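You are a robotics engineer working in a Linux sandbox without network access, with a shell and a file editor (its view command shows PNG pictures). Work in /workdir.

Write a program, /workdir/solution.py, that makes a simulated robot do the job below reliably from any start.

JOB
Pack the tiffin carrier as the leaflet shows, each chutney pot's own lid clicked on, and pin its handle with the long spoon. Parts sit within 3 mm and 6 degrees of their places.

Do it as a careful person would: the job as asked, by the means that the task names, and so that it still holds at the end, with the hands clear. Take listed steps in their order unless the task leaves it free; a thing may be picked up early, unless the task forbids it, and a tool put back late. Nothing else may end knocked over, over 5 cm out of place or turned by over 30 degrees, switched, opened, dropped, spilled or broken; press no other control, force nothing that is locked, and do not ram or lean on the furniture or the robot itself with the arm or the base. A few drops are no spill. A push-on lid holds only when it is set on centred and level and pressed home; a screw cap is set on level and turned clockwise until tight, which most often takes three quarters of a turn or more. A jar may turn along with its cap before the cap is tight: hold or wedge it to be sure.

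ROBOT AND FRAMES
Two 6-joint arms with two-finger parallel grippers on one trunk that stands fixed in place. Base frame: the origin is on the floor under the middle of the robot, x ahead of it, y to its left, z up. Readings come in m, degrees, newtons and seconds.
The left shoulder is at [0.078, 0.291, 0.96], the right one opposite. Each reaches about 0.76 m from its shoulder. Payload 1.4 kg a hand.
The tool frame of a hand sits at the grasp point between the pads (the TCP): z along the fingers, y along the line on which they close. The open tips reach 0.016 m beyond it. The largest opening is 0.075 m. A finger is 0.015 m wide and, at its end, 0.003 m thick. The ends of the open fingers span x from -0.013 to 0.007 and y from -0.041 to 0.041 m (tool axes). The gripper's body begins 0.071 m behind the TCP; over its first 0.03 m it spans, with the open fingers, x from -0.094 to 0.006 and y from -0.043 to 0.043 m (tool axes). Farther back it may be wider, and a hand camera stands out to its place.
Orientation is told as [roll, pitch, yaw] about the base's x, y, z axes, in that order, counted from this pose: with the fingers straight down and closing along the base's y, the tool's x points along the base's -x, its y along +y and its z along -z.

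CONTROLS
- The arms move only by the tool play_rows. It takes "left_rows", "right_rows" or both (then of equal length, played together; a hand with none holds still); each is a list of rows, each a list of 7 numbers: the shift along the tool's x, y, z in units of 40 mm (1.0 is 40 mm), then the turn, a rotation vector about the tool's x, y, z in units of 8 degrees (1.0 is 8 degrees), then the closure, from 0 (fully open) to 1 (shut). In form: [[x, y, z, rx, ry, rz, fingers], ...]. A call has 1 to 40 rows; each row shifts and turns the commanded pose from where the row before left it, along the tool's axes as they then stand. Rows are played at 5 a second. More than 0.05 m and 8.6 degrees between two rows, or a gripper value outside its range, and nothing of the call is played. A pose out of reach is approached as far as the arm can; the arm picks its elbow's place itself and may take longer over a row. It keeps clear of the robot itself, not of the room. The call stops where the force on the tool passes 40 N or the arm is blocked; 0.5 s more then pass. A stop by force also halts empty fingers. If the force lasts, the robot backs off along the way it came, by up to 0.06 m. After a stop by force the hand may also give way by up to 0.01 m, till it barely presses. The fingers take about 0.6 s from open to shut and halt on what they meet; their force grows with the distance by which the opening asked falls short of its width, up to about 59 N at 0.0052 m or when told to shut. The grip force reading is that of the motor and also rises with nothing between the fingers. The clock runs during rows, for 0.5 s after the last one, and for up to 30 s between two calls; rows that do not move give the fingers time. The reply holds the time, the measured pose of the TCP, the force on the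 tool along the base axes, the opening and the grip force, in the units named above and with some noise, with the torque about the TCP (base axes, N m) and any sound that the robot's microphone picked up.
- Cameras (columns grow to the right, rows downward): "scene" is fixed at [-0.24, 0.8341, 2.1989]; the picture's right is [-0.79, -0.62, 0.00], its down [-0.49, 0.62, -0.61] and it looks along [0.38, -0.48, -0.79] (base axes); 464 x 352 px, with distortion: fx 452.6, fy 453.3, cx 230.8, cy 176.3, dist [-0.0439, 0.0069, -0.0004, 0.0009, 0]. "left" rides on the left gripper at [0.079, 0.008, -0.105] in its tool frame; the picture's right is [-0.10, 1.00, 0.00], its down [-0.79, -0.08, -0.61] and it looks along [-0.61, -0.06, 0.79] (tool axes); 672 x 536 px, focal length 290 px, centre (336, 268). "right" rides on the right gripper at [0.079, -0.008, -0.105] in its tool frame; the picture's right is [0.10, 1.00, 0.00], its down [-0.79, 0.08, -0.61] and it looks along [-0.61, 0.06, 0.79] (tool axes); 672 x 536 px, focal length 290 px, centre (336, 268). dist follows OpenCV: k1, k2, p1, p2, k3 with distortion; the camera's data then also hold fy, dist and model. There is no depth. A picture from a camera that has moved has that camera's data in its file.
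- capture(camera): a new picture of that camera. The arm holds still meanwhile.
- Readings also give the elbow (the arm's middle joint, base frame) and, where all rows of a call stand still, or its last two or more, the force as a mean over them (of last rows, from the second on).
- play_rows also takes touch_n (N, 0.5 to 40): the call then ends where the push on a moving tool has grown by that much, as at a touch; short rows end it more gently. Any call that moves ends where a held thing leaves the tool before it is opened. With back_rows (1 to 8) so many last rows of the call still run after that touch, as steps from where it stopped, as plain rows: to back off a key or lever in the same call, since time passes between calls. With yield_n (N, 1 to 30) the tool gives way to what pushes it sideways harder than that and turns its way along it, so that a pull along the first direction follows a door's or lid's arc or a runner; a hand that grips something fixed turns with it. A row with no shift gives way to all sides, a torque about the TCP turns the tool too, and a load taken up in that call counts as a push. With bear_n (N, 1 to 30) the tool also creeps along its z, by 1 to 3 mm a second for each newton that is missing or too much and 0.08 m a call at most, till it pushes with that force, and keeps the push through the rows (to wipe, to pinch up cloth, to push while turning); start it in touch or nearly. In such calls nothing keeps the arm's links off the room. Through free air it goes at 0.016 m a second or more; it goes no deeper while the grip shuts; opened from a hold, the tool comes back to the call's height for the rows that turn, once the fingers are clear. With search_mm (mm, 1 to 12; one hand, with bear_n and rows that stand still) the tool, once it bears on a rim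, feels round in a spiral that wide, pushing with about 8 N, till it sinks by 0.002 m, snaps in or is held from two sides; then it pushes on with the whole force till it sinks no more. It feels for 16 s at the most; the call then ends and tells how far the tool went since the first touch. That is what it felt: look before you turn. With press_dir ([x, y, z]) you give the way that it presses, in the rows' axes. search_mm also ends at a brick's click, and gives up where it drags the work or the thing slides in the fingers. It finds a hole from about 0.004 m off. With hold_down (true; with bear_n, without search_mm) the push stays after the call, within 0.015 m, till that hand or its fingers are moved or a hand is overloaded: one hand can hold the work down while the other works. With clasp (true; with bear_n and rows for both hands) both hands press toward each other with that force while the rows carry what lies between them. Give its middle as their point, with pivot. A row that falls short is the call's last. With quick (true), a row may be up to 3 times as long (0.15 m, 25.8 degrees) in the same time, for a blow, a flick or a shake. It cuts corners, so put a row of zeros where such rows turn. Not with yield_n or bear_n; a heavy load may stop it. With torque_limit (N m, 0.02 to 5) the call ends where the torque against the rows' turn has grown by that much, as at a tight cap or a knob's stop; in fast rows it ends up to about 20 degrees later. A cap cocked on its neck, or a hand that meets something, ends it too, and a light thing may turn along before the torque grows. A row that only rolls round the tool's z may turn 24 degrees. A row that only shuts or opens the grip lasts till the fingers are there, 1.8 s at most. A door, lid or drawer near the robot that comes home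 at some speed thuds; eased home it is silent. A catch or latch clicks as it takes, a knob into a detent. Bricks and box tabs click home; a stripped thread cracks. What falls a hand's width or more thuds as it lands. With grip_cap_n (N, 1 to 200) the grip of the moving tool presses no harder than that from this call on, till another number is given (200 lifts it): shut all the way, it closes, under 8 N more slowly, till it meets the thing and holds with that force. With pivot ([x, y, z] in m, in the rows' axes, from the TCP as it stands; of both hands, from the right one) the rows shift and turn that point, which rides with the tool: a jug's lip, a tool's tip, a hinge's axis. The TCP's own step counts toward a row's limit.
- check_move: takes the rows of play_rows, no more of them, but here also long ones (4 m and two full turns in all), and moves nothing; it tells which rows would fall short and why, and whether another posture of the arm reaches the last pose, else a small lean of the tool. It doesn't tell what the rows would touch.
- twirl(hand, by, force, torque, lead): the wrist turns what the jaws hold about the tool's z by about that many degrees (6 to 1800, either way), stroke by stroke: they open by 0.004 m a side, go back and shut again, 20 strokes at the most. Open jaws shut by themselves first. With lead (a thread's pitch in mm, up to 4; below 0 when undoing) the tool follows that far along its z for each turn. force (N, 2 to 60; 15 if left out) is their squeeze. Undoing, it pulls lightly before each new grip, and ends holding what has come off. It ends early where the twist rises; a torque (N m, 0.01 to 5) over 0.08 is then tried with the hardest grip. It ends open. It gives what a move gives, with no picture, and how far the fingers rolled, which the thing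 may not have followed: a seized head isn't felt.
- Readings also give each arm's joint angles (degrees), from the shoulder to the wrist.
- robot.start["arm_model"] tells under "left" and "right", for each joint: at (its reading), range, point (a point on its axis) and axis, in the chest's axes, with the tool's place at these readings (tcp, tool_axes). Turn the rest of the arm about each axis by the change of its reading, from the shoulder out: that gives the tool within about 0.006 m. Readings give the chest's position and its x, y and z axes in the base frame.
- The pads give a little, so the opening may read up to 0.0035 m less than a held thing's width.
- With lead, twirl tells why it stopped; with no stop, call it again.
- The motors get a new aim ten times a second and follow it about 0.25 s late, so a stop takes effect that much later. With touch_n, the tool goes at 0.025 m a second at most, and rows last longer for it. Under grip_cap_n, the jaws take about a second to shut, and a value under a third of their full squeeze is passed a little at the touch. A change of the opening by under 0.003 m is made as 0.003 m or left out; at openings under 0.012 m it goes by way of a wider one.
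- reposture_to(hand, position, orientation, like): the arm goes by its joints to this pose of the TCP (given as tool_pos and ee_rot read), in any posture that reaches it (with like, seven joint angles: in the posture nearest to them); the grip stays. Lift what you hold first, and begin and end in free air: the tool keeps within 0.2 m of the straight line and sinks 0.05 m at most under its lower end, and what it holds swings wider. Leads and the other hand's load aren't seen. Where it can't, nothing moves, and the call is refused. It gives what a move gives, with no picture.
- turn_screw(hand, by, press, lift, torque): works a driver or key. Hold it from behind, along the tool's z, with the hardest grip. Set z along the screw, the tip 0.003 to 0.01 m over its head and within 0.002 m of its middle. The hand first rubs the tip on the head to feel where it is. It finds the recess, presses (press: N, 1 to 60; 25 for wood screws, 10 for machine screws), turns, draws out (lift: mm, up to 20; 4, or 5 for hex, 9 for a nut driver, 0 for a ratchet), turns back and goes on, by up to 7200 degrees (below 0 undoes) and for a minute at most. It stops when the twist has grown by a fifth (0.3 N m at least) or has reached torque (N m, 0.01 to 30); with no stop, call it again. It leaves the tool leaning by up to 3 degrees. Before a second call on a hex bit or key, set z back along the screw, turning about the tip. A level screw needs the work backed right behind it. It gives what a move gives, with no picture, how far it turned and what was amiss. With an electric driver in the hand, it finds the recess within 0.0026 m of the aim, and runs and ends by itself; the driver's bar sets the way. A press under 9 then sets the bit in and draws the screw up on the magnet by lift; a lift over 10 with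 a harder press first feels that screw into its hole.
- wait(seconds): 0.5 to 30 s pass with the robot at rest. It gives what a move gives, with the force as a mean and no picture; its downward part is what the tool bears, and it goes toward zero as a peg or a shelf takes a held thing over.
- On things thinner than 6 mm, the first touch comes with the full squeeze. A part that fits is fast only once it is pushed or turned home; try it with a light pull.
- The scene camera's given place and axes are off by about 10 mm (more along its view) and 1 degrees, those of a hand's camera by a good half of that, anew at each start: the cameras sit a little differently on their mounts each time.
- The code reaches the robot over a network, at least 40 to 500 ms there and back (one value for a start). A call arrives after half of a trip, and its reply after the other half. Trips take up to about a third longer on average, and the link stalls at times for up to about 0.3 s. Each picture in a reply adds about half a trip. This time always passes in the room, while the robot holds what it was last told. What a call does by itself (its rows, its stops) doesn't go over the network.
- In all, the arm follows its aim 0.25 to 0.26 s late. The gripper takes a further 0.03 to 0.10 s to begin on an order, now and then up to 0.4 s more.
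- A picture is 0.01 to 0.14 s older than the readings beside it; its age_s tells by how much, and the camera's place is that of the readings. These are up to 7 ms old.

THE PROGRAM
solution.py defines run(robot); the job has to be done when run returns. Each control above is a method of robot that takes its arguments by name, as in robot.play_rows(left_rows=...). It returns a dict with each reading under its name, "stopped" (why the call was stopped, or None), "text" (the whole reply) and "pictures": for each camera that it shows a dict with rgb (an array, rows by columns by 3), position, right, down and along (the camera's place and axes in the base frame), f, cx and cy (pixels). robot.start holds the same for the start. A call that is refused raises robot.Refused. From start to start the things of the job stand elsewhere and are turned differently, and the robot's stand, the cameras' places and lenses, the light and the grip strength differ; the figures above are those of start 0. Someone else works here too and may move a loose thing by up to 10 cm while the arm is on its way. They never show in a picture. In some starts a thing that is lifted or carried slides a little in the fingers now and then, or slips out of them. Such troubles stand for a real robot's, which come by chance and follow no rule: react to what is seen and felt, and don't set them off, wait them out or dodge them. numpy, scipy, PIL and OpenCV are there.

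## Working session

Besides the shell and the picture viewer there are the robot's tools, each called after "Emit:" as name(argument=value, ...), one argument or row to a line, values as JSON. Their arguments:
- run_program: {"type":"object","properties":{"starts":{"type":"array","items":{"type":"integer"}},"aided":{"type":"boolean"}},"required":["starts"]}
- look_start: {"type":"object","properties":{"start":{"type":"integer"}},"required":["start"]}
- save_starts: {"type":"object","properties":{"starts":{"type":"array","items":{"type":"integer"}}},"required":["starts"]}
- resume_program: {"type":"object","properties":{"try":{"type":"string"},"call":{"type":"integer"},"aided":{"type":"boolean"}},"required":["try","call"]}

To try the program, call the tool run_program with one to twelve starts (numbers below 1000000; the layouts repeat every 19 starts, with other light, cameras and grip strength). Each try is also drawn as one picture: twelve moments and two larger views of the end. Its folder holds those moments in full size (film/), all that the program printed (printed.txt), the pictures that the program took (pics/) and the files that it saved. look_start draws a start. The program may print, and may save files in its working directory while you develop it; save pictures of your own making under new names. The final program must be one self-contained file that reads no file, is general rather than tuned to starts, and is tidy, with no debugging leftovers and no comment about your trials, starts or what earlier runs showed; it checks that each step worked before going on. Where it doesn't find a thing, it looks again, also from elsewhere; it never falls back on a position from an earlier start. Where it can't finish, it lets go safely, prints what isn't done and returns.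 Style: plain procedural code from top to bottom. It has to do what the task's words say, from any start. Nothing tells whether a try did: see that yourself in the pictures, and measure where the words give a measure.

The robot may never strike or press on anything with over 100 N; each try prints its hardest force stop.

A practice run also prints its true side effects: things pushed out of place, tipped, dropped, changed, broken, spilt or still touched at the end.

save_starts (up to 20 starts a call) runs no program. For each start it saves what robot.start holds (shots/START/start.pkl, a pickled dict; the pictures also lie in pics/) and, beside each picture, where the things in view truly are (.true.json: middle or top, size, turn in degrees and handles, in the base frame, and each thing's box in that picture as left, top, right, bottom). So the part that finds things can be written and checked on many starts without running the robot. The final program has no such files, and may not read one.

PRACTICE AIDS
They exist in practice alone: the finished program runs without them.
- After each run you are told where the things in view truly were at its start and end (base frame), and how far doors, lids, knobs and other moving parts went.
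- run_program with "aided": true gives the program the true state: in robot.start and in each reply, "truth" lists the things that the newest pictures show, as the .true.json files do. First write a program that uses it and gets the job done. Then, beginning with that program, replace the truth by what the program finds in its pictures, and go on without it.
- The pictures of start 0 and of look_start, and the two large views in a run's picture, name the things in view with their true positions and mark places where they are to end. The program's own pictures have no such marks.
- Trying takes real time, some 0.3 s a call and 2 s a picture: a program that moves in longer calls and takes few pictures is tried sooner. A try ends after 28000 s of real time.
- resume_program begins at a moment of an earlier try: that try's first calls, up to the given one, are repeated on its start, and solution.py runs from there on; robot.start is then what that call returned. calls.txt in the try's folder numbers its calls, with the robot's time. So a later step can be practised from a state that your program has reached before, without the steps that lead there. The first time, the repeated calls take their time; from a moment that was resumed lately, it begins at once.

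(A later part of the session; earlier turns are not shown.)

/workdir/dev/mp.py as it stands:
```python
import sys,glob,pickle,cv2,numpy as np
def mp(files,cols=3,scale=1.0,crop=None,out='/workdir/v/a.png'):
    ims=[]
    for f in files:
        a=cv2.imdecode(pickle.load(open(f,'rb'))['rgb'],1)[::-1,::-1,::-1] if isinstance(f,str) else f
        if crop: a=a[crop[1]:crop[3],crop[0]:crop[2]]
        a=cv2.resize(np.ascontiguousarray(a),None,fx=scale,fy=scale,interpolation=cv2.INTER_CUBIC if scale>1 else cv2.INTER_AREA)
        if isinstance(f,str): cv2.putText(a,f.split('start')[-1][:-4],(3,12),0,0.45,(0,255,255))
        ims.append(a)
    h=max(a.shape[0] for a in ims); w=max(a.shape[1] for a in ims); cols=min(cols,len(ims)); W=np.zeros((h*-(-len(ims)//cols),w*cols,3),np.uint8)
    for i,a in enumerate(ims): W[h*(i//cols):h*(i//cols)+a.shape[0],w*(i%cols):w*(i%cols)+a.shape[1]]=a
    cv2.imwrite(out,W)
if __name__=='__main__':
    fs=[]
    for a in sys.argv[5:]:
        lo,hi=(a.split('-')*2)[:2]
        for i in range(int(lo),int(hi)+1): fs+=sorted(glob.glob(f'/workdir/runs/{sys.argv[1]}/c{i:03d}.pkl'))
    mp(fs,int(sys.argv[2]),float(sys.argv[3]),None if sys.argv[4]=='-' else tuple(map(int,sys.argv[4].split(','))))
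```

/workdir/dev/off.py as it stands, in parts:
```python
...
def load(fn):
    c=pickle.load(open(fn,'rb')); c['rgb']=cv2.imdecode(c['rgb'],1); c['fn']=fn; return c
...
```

```bash
cd /workdir; cat src/f_survey.py src/g_planning.py
```

```text
# ---------------------------------------------------------------- looking around


def unsettle(name, share):
    """Lets a thing have been pushed, or have slid down and swung in the fingers, by this share of a few mm."""
    hand = frames[name]["on"]
    if hand in SIDE:
        pads = where(hand) @ pose(10 * Z)
        loosen(name, share * np.array([1.2, 0.3, 1.2, 1, 5, 1.5]), pads)
        loosen(name, share * np.array([0, 0, 4, 0, 0, 0]), pose(pads[:3, 3]))
    else:
        loosen(name, share * np.array([3, 3, 0.3, 0.3, 0.3, 2]))


def track(picture, name):
    """Fits a thing that may have moved a little; it counts as moved where that fits clearly better."""
    unmoved = fit(picture, name, need=2)
    if unmoved is None:
        return None
    unsettle(name, 0.05)
    need, cov = max(unmoved + 0.05 + 3.5 / len(frames[name]["edges"]), 0.52), belief["cov"]
    del DEBUG[-1:]  #D
    for amount in [] if need > 0.88 else [1] if unmoved > 0.45 else [1, 3]:
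        belief["cov"] = cov.copy()
        unsettle(name, amount)
        if (share := fit(picture, name, need)) >= need:
            LOG("  MOVED", name, "%.2f" % unmoved, amount)  #D
            return share
        del DEBUG[-1:]  #D
    belief["cov"] = cov
    return fit(picture, name)


def study(hand, shot, watched=()):
    """Fits the fingers and all known things to a picture, plain shapes first; notes in it what share of each was found."""
    picture, opening = prepare(hand, shot), arms[hand]["opening"]
    if opening > 40 and not arms[hand]["holds"]:
        frames[hand]["edges"] = np.concatenate([wire(corners, 0 * Z, step=2.5) for corners in fingers(hand, opening)])
        fit(picture, hand, 0.6)
    mask_hands(picture)
    eye = where((hand, "camera"))[:3, 3]
    ranges = {name: norm(where(name)[:3, 3] - eye) for name in THINGS if frames[name]["known"]}
    order = sorted(ranges, key=lambda name: (frames[name]["on"] is not None, name in watched, len(frames[name]["edges"]) > 300, ranges[name]))
    picture["shares"] = {name: (track if name in watched else fit)(picture, name) for name in order if ranges[name] < 450}
    return picture


def find_again(picture, name, span):
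    """Searches round a lost thing's last place: on the trays and the table, then in the carrier's top pan."""
    last, steps = where(name), np.arange(-span, span + 1, 5.0)
    yaws = yaw_of(last) + (np.arange(-30, 31, 6) if name in ("carrier", "handle", "spoon") else np.zeros(1))
    if find(picture, name, grid(last[0, 3] + steps, last[1, 3] + steps, [TABLE + 2], [0], [0], yaws), (5, 5, 2.5, 1, 1, 4)):
        return True
    floor = max((where(pan)[:3, 3] for pan in ["carrier", *TIERS] if rides_on(pan, ["carrier"])), key=lambda p: p[2]) + 4 * Z
    steps = np.arange(-40, 41, 4)
    return frames[name]["size"][0] < 30 and len(yaws) == 1 and find(
        picture, name, grid(floor[0] + steps, floor[1] + steps, floor[2:], [0], [0], yaws), (4, 4, 1, 1, 1, 4), "carrier")


def look(robot, hand, name=None, span=110):
    """Takes a picture in which the named thing, the carrier and whatever is packed or held may have moved a little.
    Things that are gone from their places are searched for; returns whether none was."""
    watched = [other for other in THINGS if other in (name, "carrier") or frames[other]["on"]]
    picture, calm = study(hand, robot.capture(camera=hand)["pictures"][hand], watched), True
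    for other, share in picture["shares"].items():
        frame = frames[other]
        if share is not None and share > 0.47:
            frame["lost"] = False
        elif share is not None and share < 0.25 and not rides_on(other, SIDE) and (calm or frame["on"] is None):
            frame["lost"] |= len(in_sight(picture, other)) > min(0.5 * len(frame["edges"]), 100)
        if frame["lost"]:
            calm &= not find_again(picture, other, span) and other not in (name, "carrier")
            LOG("  LOST", other, "still" if frame["lost"] else "found", where(other)[:3, 3], max([d[1] for d in DEBUG] + [0])); DEBUG.clear()  #D
    return calm


def seek(robot, hand, name):
    """Looks for a lost thing from high up and from many sides, first near its last place and then all round."""
    last = np.r_[where(name)[:2, 3], TRAY + 30]
    views = [(hand, last, heading, 110) for heading in (0, -45, 30)]
    views += [(side, np.array([x, y * SIDE[side], TRAY + 30]), 0, 350) for side in (hand, OTHER[hand]) for x in (400, 600) for y in (60, 350)]
    for side, target, heading, span in views:
        found = not frames[name]["lost"]
        rest(robot, OTHER[side])
        grip(robot, side, OPEN)
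        travel(robot, side, viewpoint(side, where(name)[:3, 3] if found else target, heading, 10, 320))
        look(robot, side, name, span)
        if found and not frames[name]["lost"]:
            return
    raise RuntimeError(f"the {name} cannot be found")


def search_tray(picture):
    """Looks for the carrier and for those things of this hand's tray that are not known yet."""
    hand = picture["hand"]
    for name in ON_TRAY[hand]:
        if not frames[name]["known"]:
            yaws = range(-100, -79, 5) if name in ("spoon", "handle") else [0]
            spots = grid(range(-180, 201, 5), range(-280, 281, 5), [TRAY], [0], [0], yaws)
            find(picture, name, spots + np.pad(middle_of(hand)[:2], (0, 4)))
    if not frames["carrier"]["known"]:
        find(picture, "carrier", grid(range(430, 650, 5), range(-180, 180, 5), [TABLE], [0.0], [0], range(-132, -50, 6)))


def middle_of(hand):
    places = [where(name)[:3, 3] for name in ON_TRAY[hand] if frames[name]["known"]]
    return np.mean(places, 0) if places else np.array([500, 280 * SIDE[hand], TRAY])


def survey(robot):
    """Finds all things and calibrates both arms by looking at them from many sides."""
    views, prior = [], belief["cov"].copy()
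    doubts = dict.fromkeys(THINGS, 0)
    for hand, s in (("right", -1), ("left", 1)):
        travel(robot, hand, pose([400, 280 * s, 965], facing(0, 0)))
        for target, heading, lean, away in [(None, 0, 0, 0), (hand, 0, 5, 330), (hand, 15, 10, 300), (hand, 45, 5, 270), (hand, 0, 35, 260),
                                            (hand, -40, 20, 270), (hand, -70, 10, 260), ("carrier", -35, 25, 290), ("carrier", -65, 35, 280)]:
            if target == hand:
                travel(robot, hand, viewpoint(hand, middle_of(hand), heading, lean, away, 0.4))
            elif target and frames[target]["known"]:
                travel(robot, hand, viewpoint(hand, where(target)[:3, 3] + 60 * Z, heading, lean, away))
            shot = robot.capture(camera=hand)["pictures"][hand]
            views.append((hand, arms[hand]["q"], arms[hand]["play"], shot))
            picture = study(hand, shot)
            for name, share in picture["shares"].items():
                if share is not None:
                    doubts[name] += 1 if share < 0.47 else -0.5
                    if doubts[name] >= 1:
                        frames[name].update(known=False, lost=True)
                        doubts[name] = 0
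            search_tray(picture)
        rest(robot, hand)
    belief["cov"] = prior
    for name in THINGS:
        if frames[name]["known"]:
            T = where(name)
            put(name, nudge(np.r_[T[:2, 3], TABLE if name == "carrier" else TRAY, 0, 0, yaw_of(T)]), [6, 6, 0.2, 0.2, 0.2, 4])
    for hand, q, side, shot in views + [(hand, arm["q"], arm["play"], None) for hand, arm in arms.items()]:
        note_joints(hand, q)
        arms[hand]["play"] = side
        if shot:
            study(hand, shot)
    for name in THINGS:
        if not frames[name]["known"]:
            middle = np.mean([middle_of(hand) for hand in SIDE if name not in ON_TRAY[OTHER[hand]]], 0)
            put(name, nudge(np.r_[middle, 0, 0, -90]), [1] * 6)
            frames[name]["lost"] = True


# ---------------------------------------------------------------- choosing grips and ways

PITCH, FLOOR = 42, 3.6
PLACES = {  # the leaflet's steps in their order: what a thing goes on, and where
    IDLIS[0]: ("carrier", (26.2, -26.2, FLOOR)),
    IDLIS[1]: ("carrier", (-26.2, -26.2, FLOOR)),
    IDLIS[2]: ("carrier", (26.2, 26.2, FLOOR)),
    IDLIS[3]: ("carrier", (-26.2, 26.2, FLOOR)),
    TIERS[0]: ("carrier", (0, 0, PITCH)),
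    "red pot": ("carrier", (0, 30, PITCH + FLOOR)),
    "green pot": ("carrier", (0, -30, PITCH + FLOOR)),
    "red cap": ("red pot", (0, 0, 20)),
    "green cap": ("green pot", (0, 0, 20)),
    TIERS[1]: ("carrier", (0, 0, 2 * PITCH)),
    VADAS[0]: ("carrier", (28.6, -16.5, 2 * PITCH + FLOOR)),
    VADAS[1]: ("carrier", (-28.6, -16.5, 2 * PITCH + FLOOR)),
    VADAS[2]: ("carrier", (0, 33, 2 * PITCH + FLOOR)),
    "lid": ("carrier", (0, 0, 125)),
    "handle": ("carrier", (0, 0, 134)),
    "spoon": ("carrier", (18.3, 0, 148.8)),
}
# The pads touch at "point" and their tips reach past it by "depth". "turns" leave a thing alike. It goes to its
# place against "axis", and is lined up at each of the distances "stops" but the last, where it is let go.
# "view" tells from where the other hand watches that.
USUAL = dict(headings=[0], tilts=[0], turns=range(0, 360, 4), force=200,
             axis=Z, stops=[6, 0.5], view=None)
ASIDE, IN_FRONT = (-10, 10, 270, 0.3, -50), (-35, 45, 250, 0.3, 0)
GRIPS = {
    "carrier": dict(USUAL, point=(-71.6, 0, 140), depth=16, width=3, weight=2.3, headings=[90], turns=[0]),
    "tier": dict(USUAL, point=(0, -66, 34), depth=12, width=3, weight=1.3, headings=[0, 180], stops=[7, 0.5], view=ASIDE),
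    "lid": dict(USUAL, point=(0, 0, 20), depth=7, width=19.4, weight=1, stops=[8, 0.5], view=ASIDE),
    "handle": dict(USUAL, point=(0, 0, 57.4), depth=10, width=14, weight=1, tilts=range(-40, 41, 5), turns=[0, 180],
                   stops=[44, 34, 22, 12, 1], view=ASIDE),
    "spoon": dict(USUAL, point=(87.3, 0, 12), depth=7, width=31, weight=0.4, headings=[180], turns=[0],
                  axis=X, stops=[167.5, 159, 151, 30.5, 22.5, 15, 0], view=IN_FRONT),
    "pot": dict(USUAL, point=(0, 0, 21), depth=7, width=44, weight=0.4, force=12, stops=[2.5]),
    "closed pot": dict(USUAL, point=(0, 0, 26), depth=5, width=50.6, weight=0.4, force=8, stops=[2.5]),
    "cap": dict(USUAL, point=(0, 0, 6), depth=3, width=50.6, weight=0, force=8, stops=[9, 3]),
    "idli": dict(USUAL, point=(0, 0, 9.6), depth=5, width=46, weight=0.2, force=3.5, stops=[7]),
    "vada": dict(USUAL, point=(0, 0, 10), depth=5, width=52, weight=0.2, force=3.5, stops=[5]),
}


def style_of(name):
    return GRIPS[frames[name]["kind"]]


def trouble(hand, poses, name, rise):
    """How tight the hand is at each of the poses round a thing, and whether it can rise from there."""
    spare = np.minimum(reach(hand, poses), reach(hand, pose(rise * Z) @ poses))
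    gaps = np.full(spare.shape, -50.0)
    if spare.max() > 1:
        gaps[spare > 1] = hand_gap(hand, poses[spare > 1], style_of(name)["width"] + 4, obstacles(hand, [name]))
    DEV['gaps'] = gaps, spare  #D
    return np.exp(-gaps / 3) + np.exp(-spare.clip(0) / 3) + (angles_for(hand, poses)[..., 5] / 1000)**2


def turns_of(name):
    return pose(R=turn(np.outer(style_of(name)["turns"], Z)))


def releases(hand, name, goal, holds):
    """The poses in its goal's frame at which a thing may be let go, and the trouble of each with each hold.
    Food may be let go tilted a little to the side, which makes room for the fingers."""
    tilts = np.outer([0, -5, 5, -10, 10] if name in IDLIS + VADAS else [0], np.cross(holds[0, :3, 1], Z))
    options = (turns_of(name)[:, None] @ pose(R=turn(tilts))).reshape(-1, 4, 4)
    poses = goal @ pose(style_of(name)["stops"][-1] * Z) @ options @ holds[:, None]
    return options, trouble(hand, poses, name, 30 if name in ("handle", "spoon") else 80) + 8 * (1 - options[:, 2, 2])


def choose_grip(hand, name, goal):
    """The tool's pose in the thing's frame that is best for taking it and for letting it go at its goal."""
    style, turns = style_of(name), turns_of(name)
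    angles = grid(style["headings"], range(-10, 41, 5), style["tilts"])
    holds = pose(style["point"], facing(*angles.T)) @ pose((style["depth"] - 16) * Z + np.outer(angles[:, 1] / 20, X))
    taking = trouble(hand, where(name) @ turns @ holds[:, None], name, 50)
    g1 = DEV['gaps']  #D
    leaving = releases(hand, name, goal, holds)[1]
    best = np.argmin(taking.min(1) + leaving.min(1) + norm((angles[:, 1:] - [10, 0]) / 100, axis=1)**2)
    if max(taking[best].min(), leaving[best].min()) > 3:
        raise RuntimeError(f"the {hand} hand has no grip on the {name}")
    i, j = taking[best].argmin(), leaving[best].argmin(); DEV['plan'] = (*angles[best], g1[0][best, i], g1[1][best, i], DEV['gaps'][0][best, j], DEV['gaps'][1][best, j]); LOG('grip plan', name, hand, 'style/gap,spare x2', np.round(DEV['plan'], 1))  #D
    return turns[taking[best].argmin()] @ holds[best]


def way_out(hand, T):
    """Steps up from T, each to the side where there is more room, till the hand is in the open."""
    steps, way, points = grid([0, -1.5, 1.5], [0, -1.5, 1.5], [5], [0], [0], [0, -1.2, 1.2]), [T], obstacles(hand)
    points = points[norm(points - T[:3, 3], axis=1) < 300]
    while len(way) < 40:
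        options = pose(way[-1][:3, 3] + steps[:, :3], turn(steps[:, 3:]) @ way[-1][:3, :3])
        gaps = clearance(hand, options, points)
        best = np.argmax(np.minimum(gaps, len(way) - 1) + np.minimum(reach(hand, options), 3) - 0.5 * norm(steps, axis=1))
        way.append(options[best])
        if len(way) > 7 and gaps[best] > 14:
            break
    LOG("way", len(way), (way[-1] - T)[:3, 3], turn_of(way[-1] @ inv(T))[2].round(), clearance(hand, np.array(way), points).round().astype(int))  #D
    return np.array(way)
```

```bash
cd /workdir; cat src/h_job.py; cd dev; ls; cat build.py dbg.py r1.py ed.py ld.py
```

```text
# ---------------------------------------------------------------- taking and placing


def watch(robot, hand, name):
    """Takes a picture to learn where the thing is now, and gives the move up if anything has been moved."""
    if not look(robot, hand, name):
        raise RuntimeError(f"something was moved during the work on the {name}")


def gripping(hand, name):
    width = style_of(name)["width"]
    return max(0.8, 0.8 * width - 2) < arms[hand]["opening"] < width + 4


def note_grip(hand, name, hold):
    """From now on the thing, centred by the fingers, moves with the hand."""
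    if frames[name]["on"] is None:
        frames[name]["home"] = where(name)
    centring = pose(-(inv(where(hand)) @ where(name) @ hold)[1, 3] * where(hand)[:3, 1])
    put(name, centring @ where(name), [1, 0.3, 0.7, 1.5, 2, 2], hand, where(hand) @ pose(10 * Z))
    arms[hand].update(holds=name, bears=style_of(name)["weight"])


def note_release(hand, base, spot):
    """The thing has come down level from where it was let go, and from now on moves with the base."""
    name = arms[hand]["holds"]
    off = inv(where(base) @ spot) @ where(name)
    spread = [1.5, 1.5, 1.5, 1, 1, 1] if base and len(style_of(name)["stops"]) > 1 else [2, 2, 0.3, 0.3, 0.3, 2]
    put(name, where(base) @ spot @ nudge(np.r_[off[:2, 3], 0, 0, 0, yaw_of(off)]), spread, base)
    arms[hand].update(holds=None, bears=0)


def stops_ahead(name):
    """If a thing is already on the line that leads to its place: the stops that it has yet to be lined up at."""
    if name not in PLACES:
        return []
    (base, offset), style = PLACES[name], style_of(name)
    off = (inv(where(base)) @ where(name))[:3, 3] - offset
    along = off @ style["axis"]
    if norm(off - along * style["axis"]) > 12 or not -15 < along < style["stops"][0] + 10:
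        return []
    return style["stops"][max(0, sum(stop > along + 2 for stop in style["stops"]) - 1):]


def take(robot, hand, name, hold):
    """Grips a thing with the tool at this pose of its frame, and lifts it into the open unless it is nearly in place."""
    style = style_of(name)
    room = hand_gap(hand, (where(name) @ hold)[None], style["width"], obstacles(hand, [name]))[0]
    opening = style["width"] + np.clip(room, 4, 18)
    grip(robot, hand, opening)
    way = inv(where(name)) @ way_out(hand, where(name) @ hold)
    travel(robot, hand, where(name) @ way[-1])
    watch(robot, hand, name)
    follow(robot, hand, where(name) @ way[:3:-1])
    if room < 12:
        watch(robot, hand, name)
        settle(robot, hand, where(name) @ way[3], (1, 1, 3))
    slide(robot, hand, where(name) @ hold)
    watch(robot, hand, name)
    settle(robot, hand, where(name) @ hold, (1.1, 1.1, 1.1))
    grip(robot, hand, 0, style["force"])
    if not gripping(hand, name):
        grip(robot, hand, opening)
        frames[name]["lost"] = True
        raise RuntimeError(f"the fingers missed the {name}")
    note_grip(hand, name, hold)
    if not stops_ahead(name):
        follow(robot, hand, where(hand) @ inv(hold) @ way[1:])
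        look(robot, hand)
    LOG("in hand", name, (inv(where(hand)) @ where(name) @ hold)[:3, 3], turn_of(inv(where(hand)) @ where(name) @ hold))  #D


def place(robot, hand, base, spot):
    """Brings what the hand holds to a spot of the base's frame, lining it up by sight before each narrow passage."""
    name = arms[hand]["holds"]
    style, near = (style_of(name), stops_ahead(name)) if base else (USUAL, [])
    stops, watchers = pose(np.outer(near or style["stops"], style["axis"])), [hand, OTHER[hand]] if style["view"] else [hand]
    options, troubles = releases(hand, name, where(base) @ spot, (inv(where(name)) @ where(hand))[None])
    if near:
        troubles += norm(turn_of(inv(where(name)) @ where(base) @ spot @ options) / 15, axis=1)**2
    LOG("release", name, turn_of(options[troubles.argmin()]).round(), "%.2f" % troubles.min(), near)  #D

    def tool(T):
        return where(base) @ spot @ T @ options[troubles.argmin()] @ inv(where(name)) @ where(hand)

    def line_up(stop):
        for watcher in watchers:
            watch(robot, watcher, name)
        ends = apply(inv(where(hand)) @ where(name), grid(np.array([-1, 1]) * frames[name]["size"][1], [0], [8]))
        settle(robot, hand, tool(stop), 0.75 + 0.7 * np.abs(spin(where(base), style["axis"])), ends)
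        CHECK(robot, "lined up", name)  #D

    if not near:
        if base and name in TIERS + ["lid"]:
            way = line(stops[0], pose([0, -55, 18]), np.r_[0, 0, np.linspace(0, 1, 14)])
        else:
            way = inv(where(base) @ spot) @ way_out(hand, tool(stops[0])) @ inv(tool(pose())) @ where(base) @ spot
        travel(robot, hand, tool(way[-1]))
    if style["view"]:
        travel(robot, OTHER[hand], viewpoint(OTHER[hand], (where(name) + where(base) @ spot)[:3, 3] / 2, *style["view"]))
    if near:
        slide(robot, hand, pose(Z * max(0, (tool(stops[0]) - where(hand))[2, 3])) @ where(hand), 2.5, free=False)
        slide(robot, hand, tool(stops[0]), 2.5)
    else:
        for watcher in watchers:
            watch(robot, watcher, name)
        CHECK(None, "top", name)  #D
        follow(robot, hand, tool(way[:1:-1]), free=False)
    if not base:
        slide(robot, hand, tool(stops[1]), 2.5, free=False)
        slide(robot, hand, where(hand), free=False)
        return
    line_up(stops[0])
    for k in range(1, len(stops)):
        for attempt in range(4):
            if attempt or k > 1:
                line_up(stops[k - 1])
            slide(robot, hand, tool(stops[k]), 2.5, free=False)
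            lag = (where(hand) - tool(stops[k]))[:3, 3] @ spin(where(base), style["axis"])
            LOG("lag %.1f" % lag, stops[k][:3, 3], (where(hand) - tool(stops[k]))[:3, 3])  #D
            if lag < 2.5:
                break
            slide(robot, hand, tool(stops[k - 1]), 2.5, free=False)
        else:
            raise RuntimeError(f"the {name} does not go in")


def let_go(robot, hand, base, spot):
    """Opens the fingers as far as there is room and draws the hand up into the open."""
    name = arms[hand]["holds"]  #D
    width = style_of(arms[hand]["holds"])["width"]
    room = hand_gap(hand, where(hand)[None], width, obstacles(hand))[0]
    grip(robot, hand, width + np.clip(room, 3, 14))
    note_release(hand, base, spot)
    CHECK(robot, "opened", name)  #D
    follow(robot, hand, way_out(hand, where(hand))[1:])


def press(robot, hand, name):
    """Presses a cap in its middle, harder and harder, till it clicks."""
    grip(robot, hand, 14)
    options = where(name) @ pose(9.4 * Z, facing(*grid(range(0, 360, 10), [0, 10, 20]).T)) @ pose(-16 * Z)
    T = inv(where(name)) @ options[np.argmin(trouble(hand, options, name, 80) + options[:, 2, 2])]
    way = inv(where(name)) @ way_out(hand, where(name) @ T)
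    travel(robot, hand, where(name) @ way[-1])
    follow(robot, hand, where(name) @ way[:2:-1])
    watch(robot, hand, name)
    settle(robot, hand, where(name) @ pose(4 * Z) @ T, (1.2, 1.2, 2))
    slide(robot, hand, where(name) @ T, 2, free=False)
    for force in range(4, 33, 4):
        reply = follow(robot, hand, np.array([where(name) @ T] * 3), False, np.linspace(force - 3, force, 3))
        LOG("press", force, (where(hand) - where(name) @ T)[:3, 3], arms[hand]["force"])  #D
        if "click" in reply["text"]:
            frames[PLACES[name][0]]["kind"] = "closed pot"
            break
    follow(robot, hand, np.array([where(name) @ T] * 8), False, np.linspace(force, 0, 8))
    follow(robot, hand, where(name) @ way[1:])


def inspect(robot, hand, name):
    """Looks at a thing that was just packed: from where the hands are, and at a small one from above too."""
    look(robot, hand, name)
    if style_of(name)["view"]:
        look(robot, OTHER[hand], name)
    else:
        for heading in (-50, 0):
            travel(robot, hand, viewpoint(hand, np.r_[where("carrier")[:2, 3], where(name)[2, 3]], heading, 0, 240, 0.15))
            look(robot, hand, name)
    CHECK(None, "inspected", name)  #D


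# ---------------------------------------------------------------- the job

MOST_TRIES = 10
MOST_TRIES = 4  #D


def free_hand(robot, hand):
    """Clears up after a mishap: notes what has slipped out, backs into the open and puts down what is still held."""
    name = arms[hand]["holds"]
    if name:
        grip(robot, hand, 0, style_of(name)["force"])
    if name and not gripping(hand, name):
        put(name, nudge(np.r_[where(name)[:2, 3], TRAY, 0, 0, yaw_of(where(name))]), [1] * 6)
        frames[name]["lost"], name = True, None
        arms[hand].update(holds=None, bears=0)
    if name and stops_ahead(name):
        (base, offset), style = PLACES[name], style_of(name)
        axis, first = spin(where(base), style["axis"]), where(base) @ pose(offset + style["stops"][0] * style["axis"])
        slide(robot, hand, pose(axis * ((first - where(name))[:3, 3] @ axis)) @ where(hand), 2.5, free=False)
    if clearance(hand, where(hand)[None], obstacles(hand))[0] < 10:
        follow(robot, hand, way_out(hand, where(hand))[1:])
    if name:
        rest(robot, OTHER[hand])
        place(robot, hand, None, frames[name]["home"])
        let_go(robot, hand, None, frames[name]["home"])


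def do_step(robot, name, base, spot):
    hand = "right" if name in ON_TRAY["right"] else "left"
    for side in SIDE:
        free_hand(robot, side)
    for thing in "carrier", base, name:
        if thing and frames[thing]["lost"]:
            return seek(robot, hand, thing)
    rest(robot, OTHER[hand])
    take(robot, hand, name, choose_grip(hand, name, where(base) @ spot))
    place(robot, hand, base, spot)
    let_go(robot, hand, base, spot)
    if frames[name]["kind"] == "cap":
        watch(robot, hand, name)
        press(robot, hand, name)
    if base:
        inspect(robot, hand, name)
    else:
        look(robot, hand)
    MARK(name)  #D


def in_place(name, base, spot, slack):
    """Whether a thing was last seen at its spot; a cap also has to have clicked."""
    frame, off = frames[name], inv(where(base) @ spot) @ where(name)
    if frame["lost"] or frame["on"] != base:
        return False
    if name == "carrier":
        return norm(off[:3, 3]) < 30 and abs(yaw_of(off)) < 10
    if frame["kind"] == "cap":
        return frames[base]["kind"] == "closed pot"
    if frame["kind"] == "pot" and any(frames[other]["on"] == name for other in THINGS):
        return True
    return norm(off[:3, 3]) < slack


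def steps_left(steps, tries):
    """The things that are not in place, leaving out what has been checked and then covered."""
    names = list(steps)
    covered = max([0] + [k for k, name in enumerate(names) if style_of(name)["view"] and frames[name]["on"] == "carrier"])
    return [name for name in names[covered:] if not in_place(name, *steps[name], min(3, 1.7 + 0.2 * tries[name]))]


def pack(robot, steps):
    """Does the first step that is left, again and again, till none is or one keeps failing."""
    tries = dict.fromkeys(steps, 0)
    while (left := steps_left(steps, tries)) and tries[left[0]] < MOST_TRIES:
        tries[left[0]] += 1
        LOG("STEP", left[0], tries[left[0]])  #D
        try:
            do_step(robot, left[0], *steps[left[0]])
        except (RuntimeError, robot.Refused) as mishap:
            print("Mishap:", mishap)
            LOG("MISHAP", mishap)  #D
    return left


def run(robot):
    begin(robot.start)
    survey(robot)
    gap = (middle_of("right") + middle_of("left"))[1] / 2 + 15
    handy = nudge(np.array([middle_of("right")[0] - 88, np.clip(0, gap - 25, gap + 25), TABLE, 0, 0, -80]))
    frames["carrier"]["handy"] = handy; MARK("surveyed")  #D
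    left = pack(robot, {"carrier": (None, handy), **{name: (base, pose(offset)) for name, (base, offset) in PLACES.items()}})
    for hand in SIDE:
        try:
            free_hand(robot, hand)
            rest(robot, hand)
        except (RuntimeError, robot.Refused) as mishap:
            print("Mishap:", mishap)
    print("Not in place: " + ", ".join(left) if left else "The carrier is packed and pinned.")
an5.py
an7.py
an8.py
b_shapes_param.py
base0.py
build.py
cam.py
cams.pkl
cams1.pkl
dbg.py
e1.py
e2.py
e3.py
e4.py
e5.py
e6.py
e7.py
e8.py
ed.py
ev.py
feas.py
fing.py
fing2.py
fit1.py
fit2.py
kin.py
kin2.py
lay.py
ld.py
leaf.py
ly.py
mont.py
mp.py
off.py
ov.py
par.json
r1.py
shapefit.py
t1.py
t10.py
t11.py
t12.py
t2.py
t3.py
t4.py
t5.py
t6.py
t7.py
t8.py
t9.py
vis0.py
x1.py
x2.py
z.py
#!/usr/bin/env python3
"""build.py [final] | [exp.py [state.pkl]]"""
import sys,glob,base64,zlib
src=''.join(open(f).read() for f in sorted(glob.glob('/workdir/src/[a-z]_*.py')))
if sys.argv[1:]==['final']:
    src=''.join(l for l in src.splitlines(True) if not l.rstrip().endswith('#D'))
    while '\n\n\n\n' in src: src=src.replace('\n\n\n\n','\n\n\n')
else:
    if len(sys.argv)>2: src+='\nSAVED=%r\n'%base64.b64encode(zlib.compress(open(sys.argv[2],'rb').read()))+'def RESUME(robot):\n    begin(robot.start if "left_tool_pos" in robot.start else FAKE); RESTORE(pickle.loads(zlib.decompress(base64.b64decode(SAVED))))\nFAKE={h+k:v for h in ("left","right") for k,v in dict(_tool_pos=[.3,0,.95],_ee_rot=[0,0,0],_opening=.075,_force=[0,0,0]).items()}\n'
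    if len(sys.argv)>1: src+=open(sys.argv[1]).read()
    src+=open('/workdir/dev/dbg.py').read()
compile(src,'s','exec'); open('/workdir/solution.py','w').write(src); print(len(src.splitlines()),'lines')


# ---- dev only
import pickle, time, traceback, base64, zlib
np.set_printoptions(precision=2, suppress=True, linewidth=250)
DEV = dict(calls=0, clock=0, pics=0, truth=None, rec=[])
KIND = {'tiffin carrier': 'carrier', 'tiffin lid': 'lid', 'carrying handle': 'handle', 'long tiffin spoon': 'spoon', 'mint chutney pot': 'green pot', 'tomato chutney pot': 'red pot', 'green pot lid': 'green cap', 'red pot lid': 'red cap', 'steel tier': 'tier', 'idli': 'idli', 'vada': 'vada'}
def LOG(*a, file='log.txt'):
    with open(file, 'a') as f: print('%d' % DEV['calls'], *a, file=f)
def SHORT(n): return ''.join(w[:2] for w in n.split()) if ' ' in n else n[:3]
def STATE():
    return dict(arms=arms, belief=belief, frames={k: {a: b for a, b in v.items() if a not in ('edges', 'cloud', 'tubes', 'boxes', 'colour', 'radius', 'size', 'kind')} for k, v in frames.items()}, calls=DEV['calls'], pics=DEV['pics'])
def RESTORE(s):
    arms.update(s['arms']); belief.update(s['belief'])
    for k, v in s['frames'].items(): frames[k].update(v)
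    DEV.update(calls=s['calls'], pics=s['pics'])
def MARK(tag):
    EVENTS.append(('mark', tag, None)); pickle.dump(EVENTS, open('events.pkl', 'wb'))
    LOG('=====', tag, 'clock', DEV['clock'], 'cpu %.0f' % time.process_time()); pickle.dump(STATE(), open('m_%s.pkl' % tag.replace(' ', '_'), 'wb'))
def DRAW(pic, rgb, k=1):
    a = (255 * (rgb[..., ::-1] / 255)**0.8).astype(np.uint8); h = pic['hand']; a = cv2.resize(a, None, fx=k, fy=k, interpolation=cv2.INTER_CUBIC)
    for n in [n for n in THINGS if frames[n]['known']]:
        e = in_sight(pic, n)
        if len(e):
            _, _, u, ac = outline(pic, e, inv(where((h, 'camera'))) @ where(n)); d = norm(offsets(pic, u, ac), axis=1)
            for p, dd in zip(u, d): cv2.circle(a, tuple(int(v) for v in ((p + .5) * k - .5) * 16), 10, (0, 255, 0) if dd < 1.3 else (0, 0, 255), -1, cv2.LINE_AA, 4)
    return np.ascontiguousarray(a[::-1, ::-1])
_study = study
def study(hand, shot, *a, **k):
    DEV['pics'] += 1; n = DEV['pics']
    if DEBUG: LOG('  found', ' '.join('%s:%s:%s:%s' % (SHORT(d[0]), *d[1:]) for d in DEBUG), file='finds.txt')
    DEBUG.clear(); s = STATE(); s = dict(s, belief={k: v for k, v in belief.items()})
    pickle.dump(dict(state=s, hand=hand, shot=dict(shot, rgb=cv2.imencode('.png', shot['rgb'])[1]), truth=DEV['truth']), open('p%03d.pkl' % n, 'wb'))
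    pic = _study(hand, shot, *a, **k)
    LOG('pic', n, hand, ' '.join('%s:%s:%s:%s' % (SHORT(d[0]), *d[1:]) for d in DEBUG)); DEBUG.clear()
    im = DRAW(pic, shot['rgb']); cv2.putText(im, '%d %s' % (n, hand), (3, 14), 0, 0.5, (0, 255, 255)); cv2.imwrite('o%03d.jpg' % n, im, [1, 92])
    return pic
CZ = dict({'closed pot': 13}, carrier=86.5, tier=23, lid=13.5, handle=33, spoon=10.2, pot=13, cap=4.7, idli=9.6, vada=10)
def CHECK(robot, tag, name):
    if DEV['truth'] is None: return
    if robot and DEV.get('extra', 1): robot.capture(camera='right' if name in ON_TRAY['right'] else 'left')
    EVENTS.append(('check', (tag, name), DEV['truth']))
    tr = DEV['truth'] or []; C = [t for t in tr if t['name'] == 'tiffin carrier']
    if not C: return
    yaw = yaw_of(where('carrier')); yaw = np.clip(yaw, C[0]['yaw'] - .5, C[0]['yaw'] + .5)
    Ci = inv(nudge(np.r_[np.array(C[0]['centre'][:2]) * 1000, 740, 0, 0, yaw])); out = []
    for n in [n for n in PLACES if n == name or (tag == 'inspected' and frames[n]['on'])]:
        M = inv(where('carrier')) @ where(n); m = (M @ pose(CZ[frames[n]['kind']] * Z))[:3, 3]
        c = [(apply(Ci, [np.array(t['centre']) * 1000])[0], t) for t in tr if KIND.get(t['name'], '?').split()[-1] == n.split()[-1]]
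        p, t = min(c, key=lambda v: norm(v[0] - m), default=(m + 99, None))
        if norm(p - m) < 30: out.append('%s true(%.1f %.1f %.1f t%s) mine(%.1f %.1f %.1f t%.1f)' % (SHORT(n), p[0], p[1], p[2] - CZ[frames[n]['kind']], t['tilt'], m[0], m[1], m[2] - CZ[frames[n]['kind']], np.degrees(np.arccos(min(1, M[2, 2])))))
        elif n == name: out.append('%s NOTRUTH mine(%.1f %.1f %.1f)' % (SHORT(n), *M[:3, 3]))
    LOG('CHECK', tag, *out, '| C', C[0]['centre'][:2], C[0]['yaw'], C[0]['tilt'])
EVENTS = []
def WRAP(fn):
    f = globals()[fn]
    def g(*a):
        EVENTS.append((fn, a, {h: arms[h].get('opening') for h in arms})); return f(*a)
    globals()[fn] = g
for fn in ('note_joints', 'note_grip', 'note_release'): WRAP(fn)
_look = look
def look(robot, *a):
    EVENTS.append(('look', a, DEV['pics'] + 1)); return _look(robot, *a)
class REC:
    def __init__(s, r): s.r = r; s.start = r.start; s.Refused = r.Refused
    def __getattr__(s, name):
        def call(**k):
            DEV['calls'] += 1; r = getattr(s.r, name)(**k)
            if name == 'capture': DEV['truth'] = r.get('truth')
            else:
                DEV['clock'] = r.get('clock'); DEV['rec'].append((DEV['calls'], {h: arms[h]['aim'] for h in arms}, {a: b for a, b in r.items() if a not in ('pictures', 'truth')}))
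                if r.get('stopped') or 'sound' in r['text'] or 'click' in r['text'] or 'thud' in r['text']: LOG('!!', r.get('stopped'), {a: b for a, b in r.items() if 'sound' in a}, [l for l in r['text'].split('\n') if not l.startswith(('left_', 'right_', 'chest', 'clock'))])
            return r
        return call
_run = run
def run(robot):
    t = time.time()
    try: _run(REC(robot))
    except Exception: print(traceback.format_exc()[-700:]); LOG(traceback.format_exc())
    pickle.dump(DEV['rec'], open('rec.pkl', 'wb')); MARK('end'); print('real %.0f cpu %.0f pics %d' % (time.time() - t, time.process_time(), DEV['pics']))


def run(robot):
    RESUME(robot)
    left = pack(robot, {"carrier": (None, frames["carrier"]["handy"]), **{name: (base, pose(offset)) for name, (base, offset) in PLACES.items()}})
    print(left)
def sub(f,a,b):
    f='/workdir/src/'+f if '/' not in f else f
    s=open(f).read(); assert s.count(a)==1,(f,a,s.count(a)); open(f,'w').write(s.replace(a,b))
def cut(f,a,b,new):
    f='/workdir/src/'+f if '/' not in f else f
    s=open(f).read(); i=s.index(a); j=s.index(b,i+1) if b else len(s); open(f,'w').write(s[:i]+new+s[j:])
import glob,pickle,cv2,numpy as np,os
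src=''.join(open(f).read() for f in sorted(glob.glob('/workdir/src/[a-z]_*.py')))
if 'def run(' not in src: src+='\ndef run(r): pass\n'
os.chdir('/tmp')
exec(src+open('/workdir/dev/dbg.py').read())
VERB=[False]
def LOG(*a,file=None):
    if VERB[0]: print(*a)
study=_study
FAKE={h+k:v for h in ("left","right") for k,v in dict(_tool_pos=[.3,0,.95],_ee_rot=[0,0,0],_opening=.075,_force=[0,0,0],_finger_force=0).items()}
def LP(run,n):
    d=pickle.load(open('/workdir/runs/%s/p%03d.pkl'%(run,n),'rb')); begin(FAKE); RESTORE(d['state']); d['shot']['rgb']=cv2.imdecode(d['shot']['rgb'],1); return d
def LM(run,tag):
    begin(FAKE); RESTORE(pickle.load(open('/workdir/runs/%s/m_%s.pkl'%(run,tag),'rb')))
```

View /workdir/start0/pics/000_scene.png

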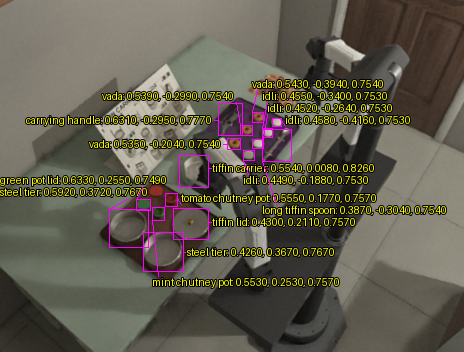

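View /workdir/v/leaflet.png

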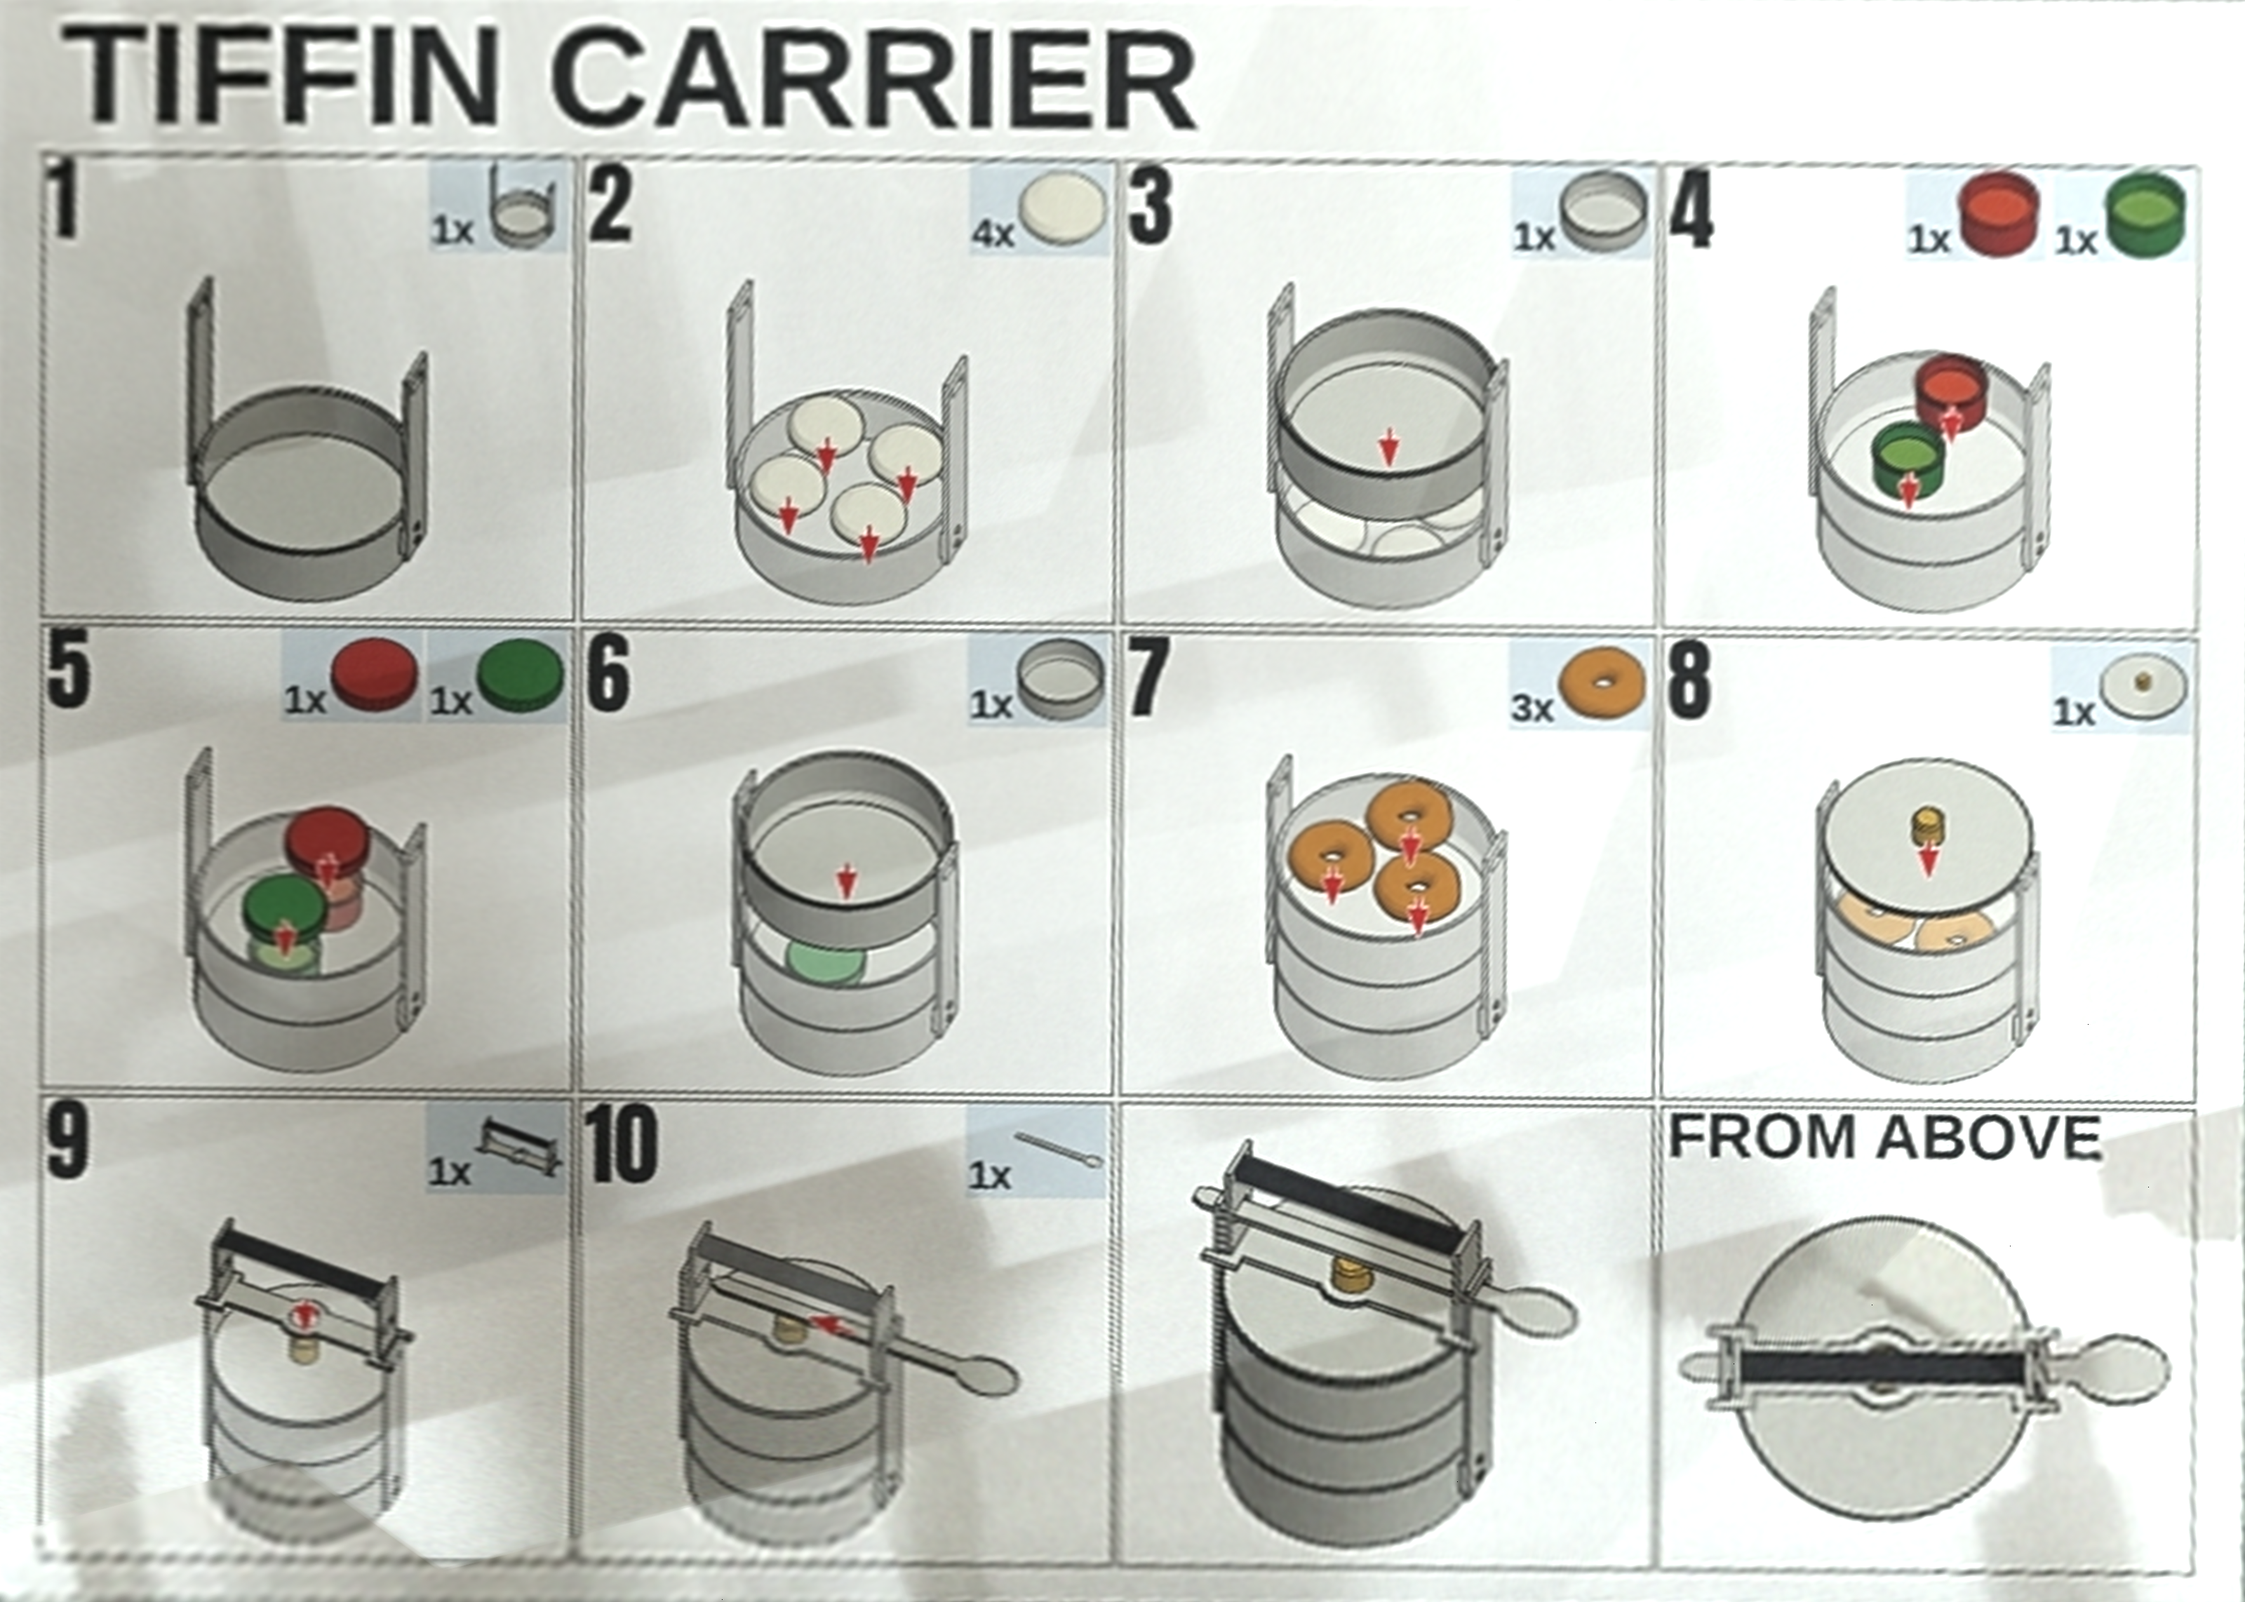

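```bash
cd /workdir; cat dev/t12.py dev/lay.py dev/t4.py dev/t8.py; python3 -c "
import json
for t in json.load(open('shots/0/pics/000_scene.true.json')): print(t)" | cut -c1-260
```

```text
from ld import *
import ld,re
n=int(re.findall(r'pic (\d+) left[^\n]*\n\d+ in hand first tier',open('/workdir/runs/015_start0/log.txt').read())[0])
d=LP('015_start0',n); study('left',d['shot']); h='left'; name='first tier'
G=where('carrier')@pose(PLACES[name][1]); o,t=releases(h,name,G,(inv(where(name))@where(h))[None]); T=G@pose([0,-55,18])@o[t.argmin()]@inv(where(name))@where(h)
print(angles_for(h,where(h)),angles_for(h,T),where(h)[:3,3],T[:3,3],where(name)[:3,3]); pts=obstacles(h)
for z in range(0,200,30): print(z,clearance(h,(pose(z*Z)@T)[None],pts),angles_for(h,pose(z*Z)@T),clearance(h,(pose(z*Z)@where(h))[None],pts),angles_for(h,pose(z*Z)@where(h)))
VERB[0]=True; ld.drive=lambda r,h,p: print(pose_at(h,p)[::4,:3,3].T.round())
import time; t=time.time(); travel(None,h,T); travel(None,h,T); print(time.time()-t)
from ld import *
import sys; sys.path.insert(0,'/workdir'); from tools_truth import truth
def SETUP(s):
    begin(FAKE); tr=truth(s); used=set()
    for h,sd in SIDE.items(): note_joints(h,joints(h,pose([250,450*sd,1050],facing(0,5))))
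    for t in tr:
        k=KIND[t['name']]; n=[n for n in THINGS if (n==k or n.split()[-1]==k) and n not in used][0]; used.add(n)
        put(n,nudge(np.r_[np.array(t['centre'][:2])*1000,740 if k=='carrier' else 744,0,0,t['yaw']]),[0]*6)
    for a,b in (('red','green'),('green','red')):
        if not frames[a+' cap']['known']: put(a+' cap',where(a+' pot')@pose([0,80,0]),[0]*6)
    return [n for n in THINGS if not frames[n]['known']]
if __name__=='__main__':
    np.set_printoptions(precision=0)
    for s in range(19):
        m=SETUP(s); print(s,*[where(n)[:2,3] for n in ('carrier','spoon','handle','lid','red cap') if n not in m],round(yaw_of(where('carrier'))),round(yaw_of(where('spoon'))),middle_of('right')[:2],middle_of('left')[:2],'gap',round((middle_of('right')+middle_of('left'))[1]/2+15),m)
    print({k:len(frames[k]['cloud']) for k in THINGS})
from lay import *
import time
def seq(s,dx=0,dy=0,yaw=-80,ways=False):
    SETUP(s); gap=(middle_of('right')+middle_of('left'))[1]/2+15; C=nudge(np.r_[middle_of('right')[0]-88+dx,np.clip(dy,gap-25,gap+25),740,0,0,yaw]); out=[]
    for n in ['carrier',*PLACES]:
        h='right' if n in ON_TRAY['right'] else 'left'; G=C if n=='carrier' else where(PLACES[n][0])@pose(PLACES[n][1])
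        try:
            hold=choose_grip(h,n,G); out.append(DEV['plan'])
            if ways:
                o,t=releases(h,n,G,hold[None]); st=style_of(n); T=G@pose(st['stops'][0]*st['axis'])@o[t.argmin()]@hold; q=arms[h]['q']
                arms[h].update(opening=st['width'],holds=n); put(n,where(h)@inv(hold),[0]*6,h); w=way_out(h,T); note_joints(h,joints(h,w[-1]))
                V=viewpoint(OTHER[h],(where(n)+G)[:3,3]/2,*st['view']); print('   reach',reach(h,w).min().round(1),'observer cam',(V@pose([79,0,-105])-G)[:3,3].round(),joints(OTHER[h],V).round())
                arms[h].update(opening=75,holds=None); note_joints(h,q)
        except RuntimeError as e: out.append([-9]*7); print(e)
        put(n,G,[0]*6)
    return np.array(out)
if __name__=='__main__':
    VERB[0]=True; t=time.time(); seq(0,ways=True); print(time.time()-t); VERB[0]=False
    np.set_printoptions(precision=0)
    for s in (15,16,18,12):
        o=seq(s); print(s,'gap',o[:,5].clip(-9,9).round(1).tolist(),'spare',np.minimum(o[:,4],o[:,6]).astype(int))
from mp import mp
from ld import *
import sys
def crops(run,ns,name,R=60,k=3,cols=4,off=10):
    ims=[]
    for m in ns:
        d=LP(run,m); h=d['hand']; pic=study(h,d['shot'],[n for n in THINGS if frames[n]['on'] or n in(name,'carrier')])
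        u=project(pic,apply(inv(where((h,'camera')))@where(name),[[0,0,off]]))[0]; u=np.clip([671-u[0],535-u[1]],R,[672-R,536-R]).astype(int)
        a=DRAW(pic,d['shot']['rgb'],k); a=a[(u[1]-R)*k:(u[1]+R)*k,(u[0]-R)*k:(u[0]+R)*k].copy(); cv2.putText(a,'%d %s'%(m,h),(3,14),0,0.5,(0,255,255)); ims.append(a)
    mp(ims,cols)
if __name__=='__main__':
    crops(sys.argv[1],eval(sys.argv[2]),sys.argv[3],*map(int,sys.argv[4:]))
time_s
things
```

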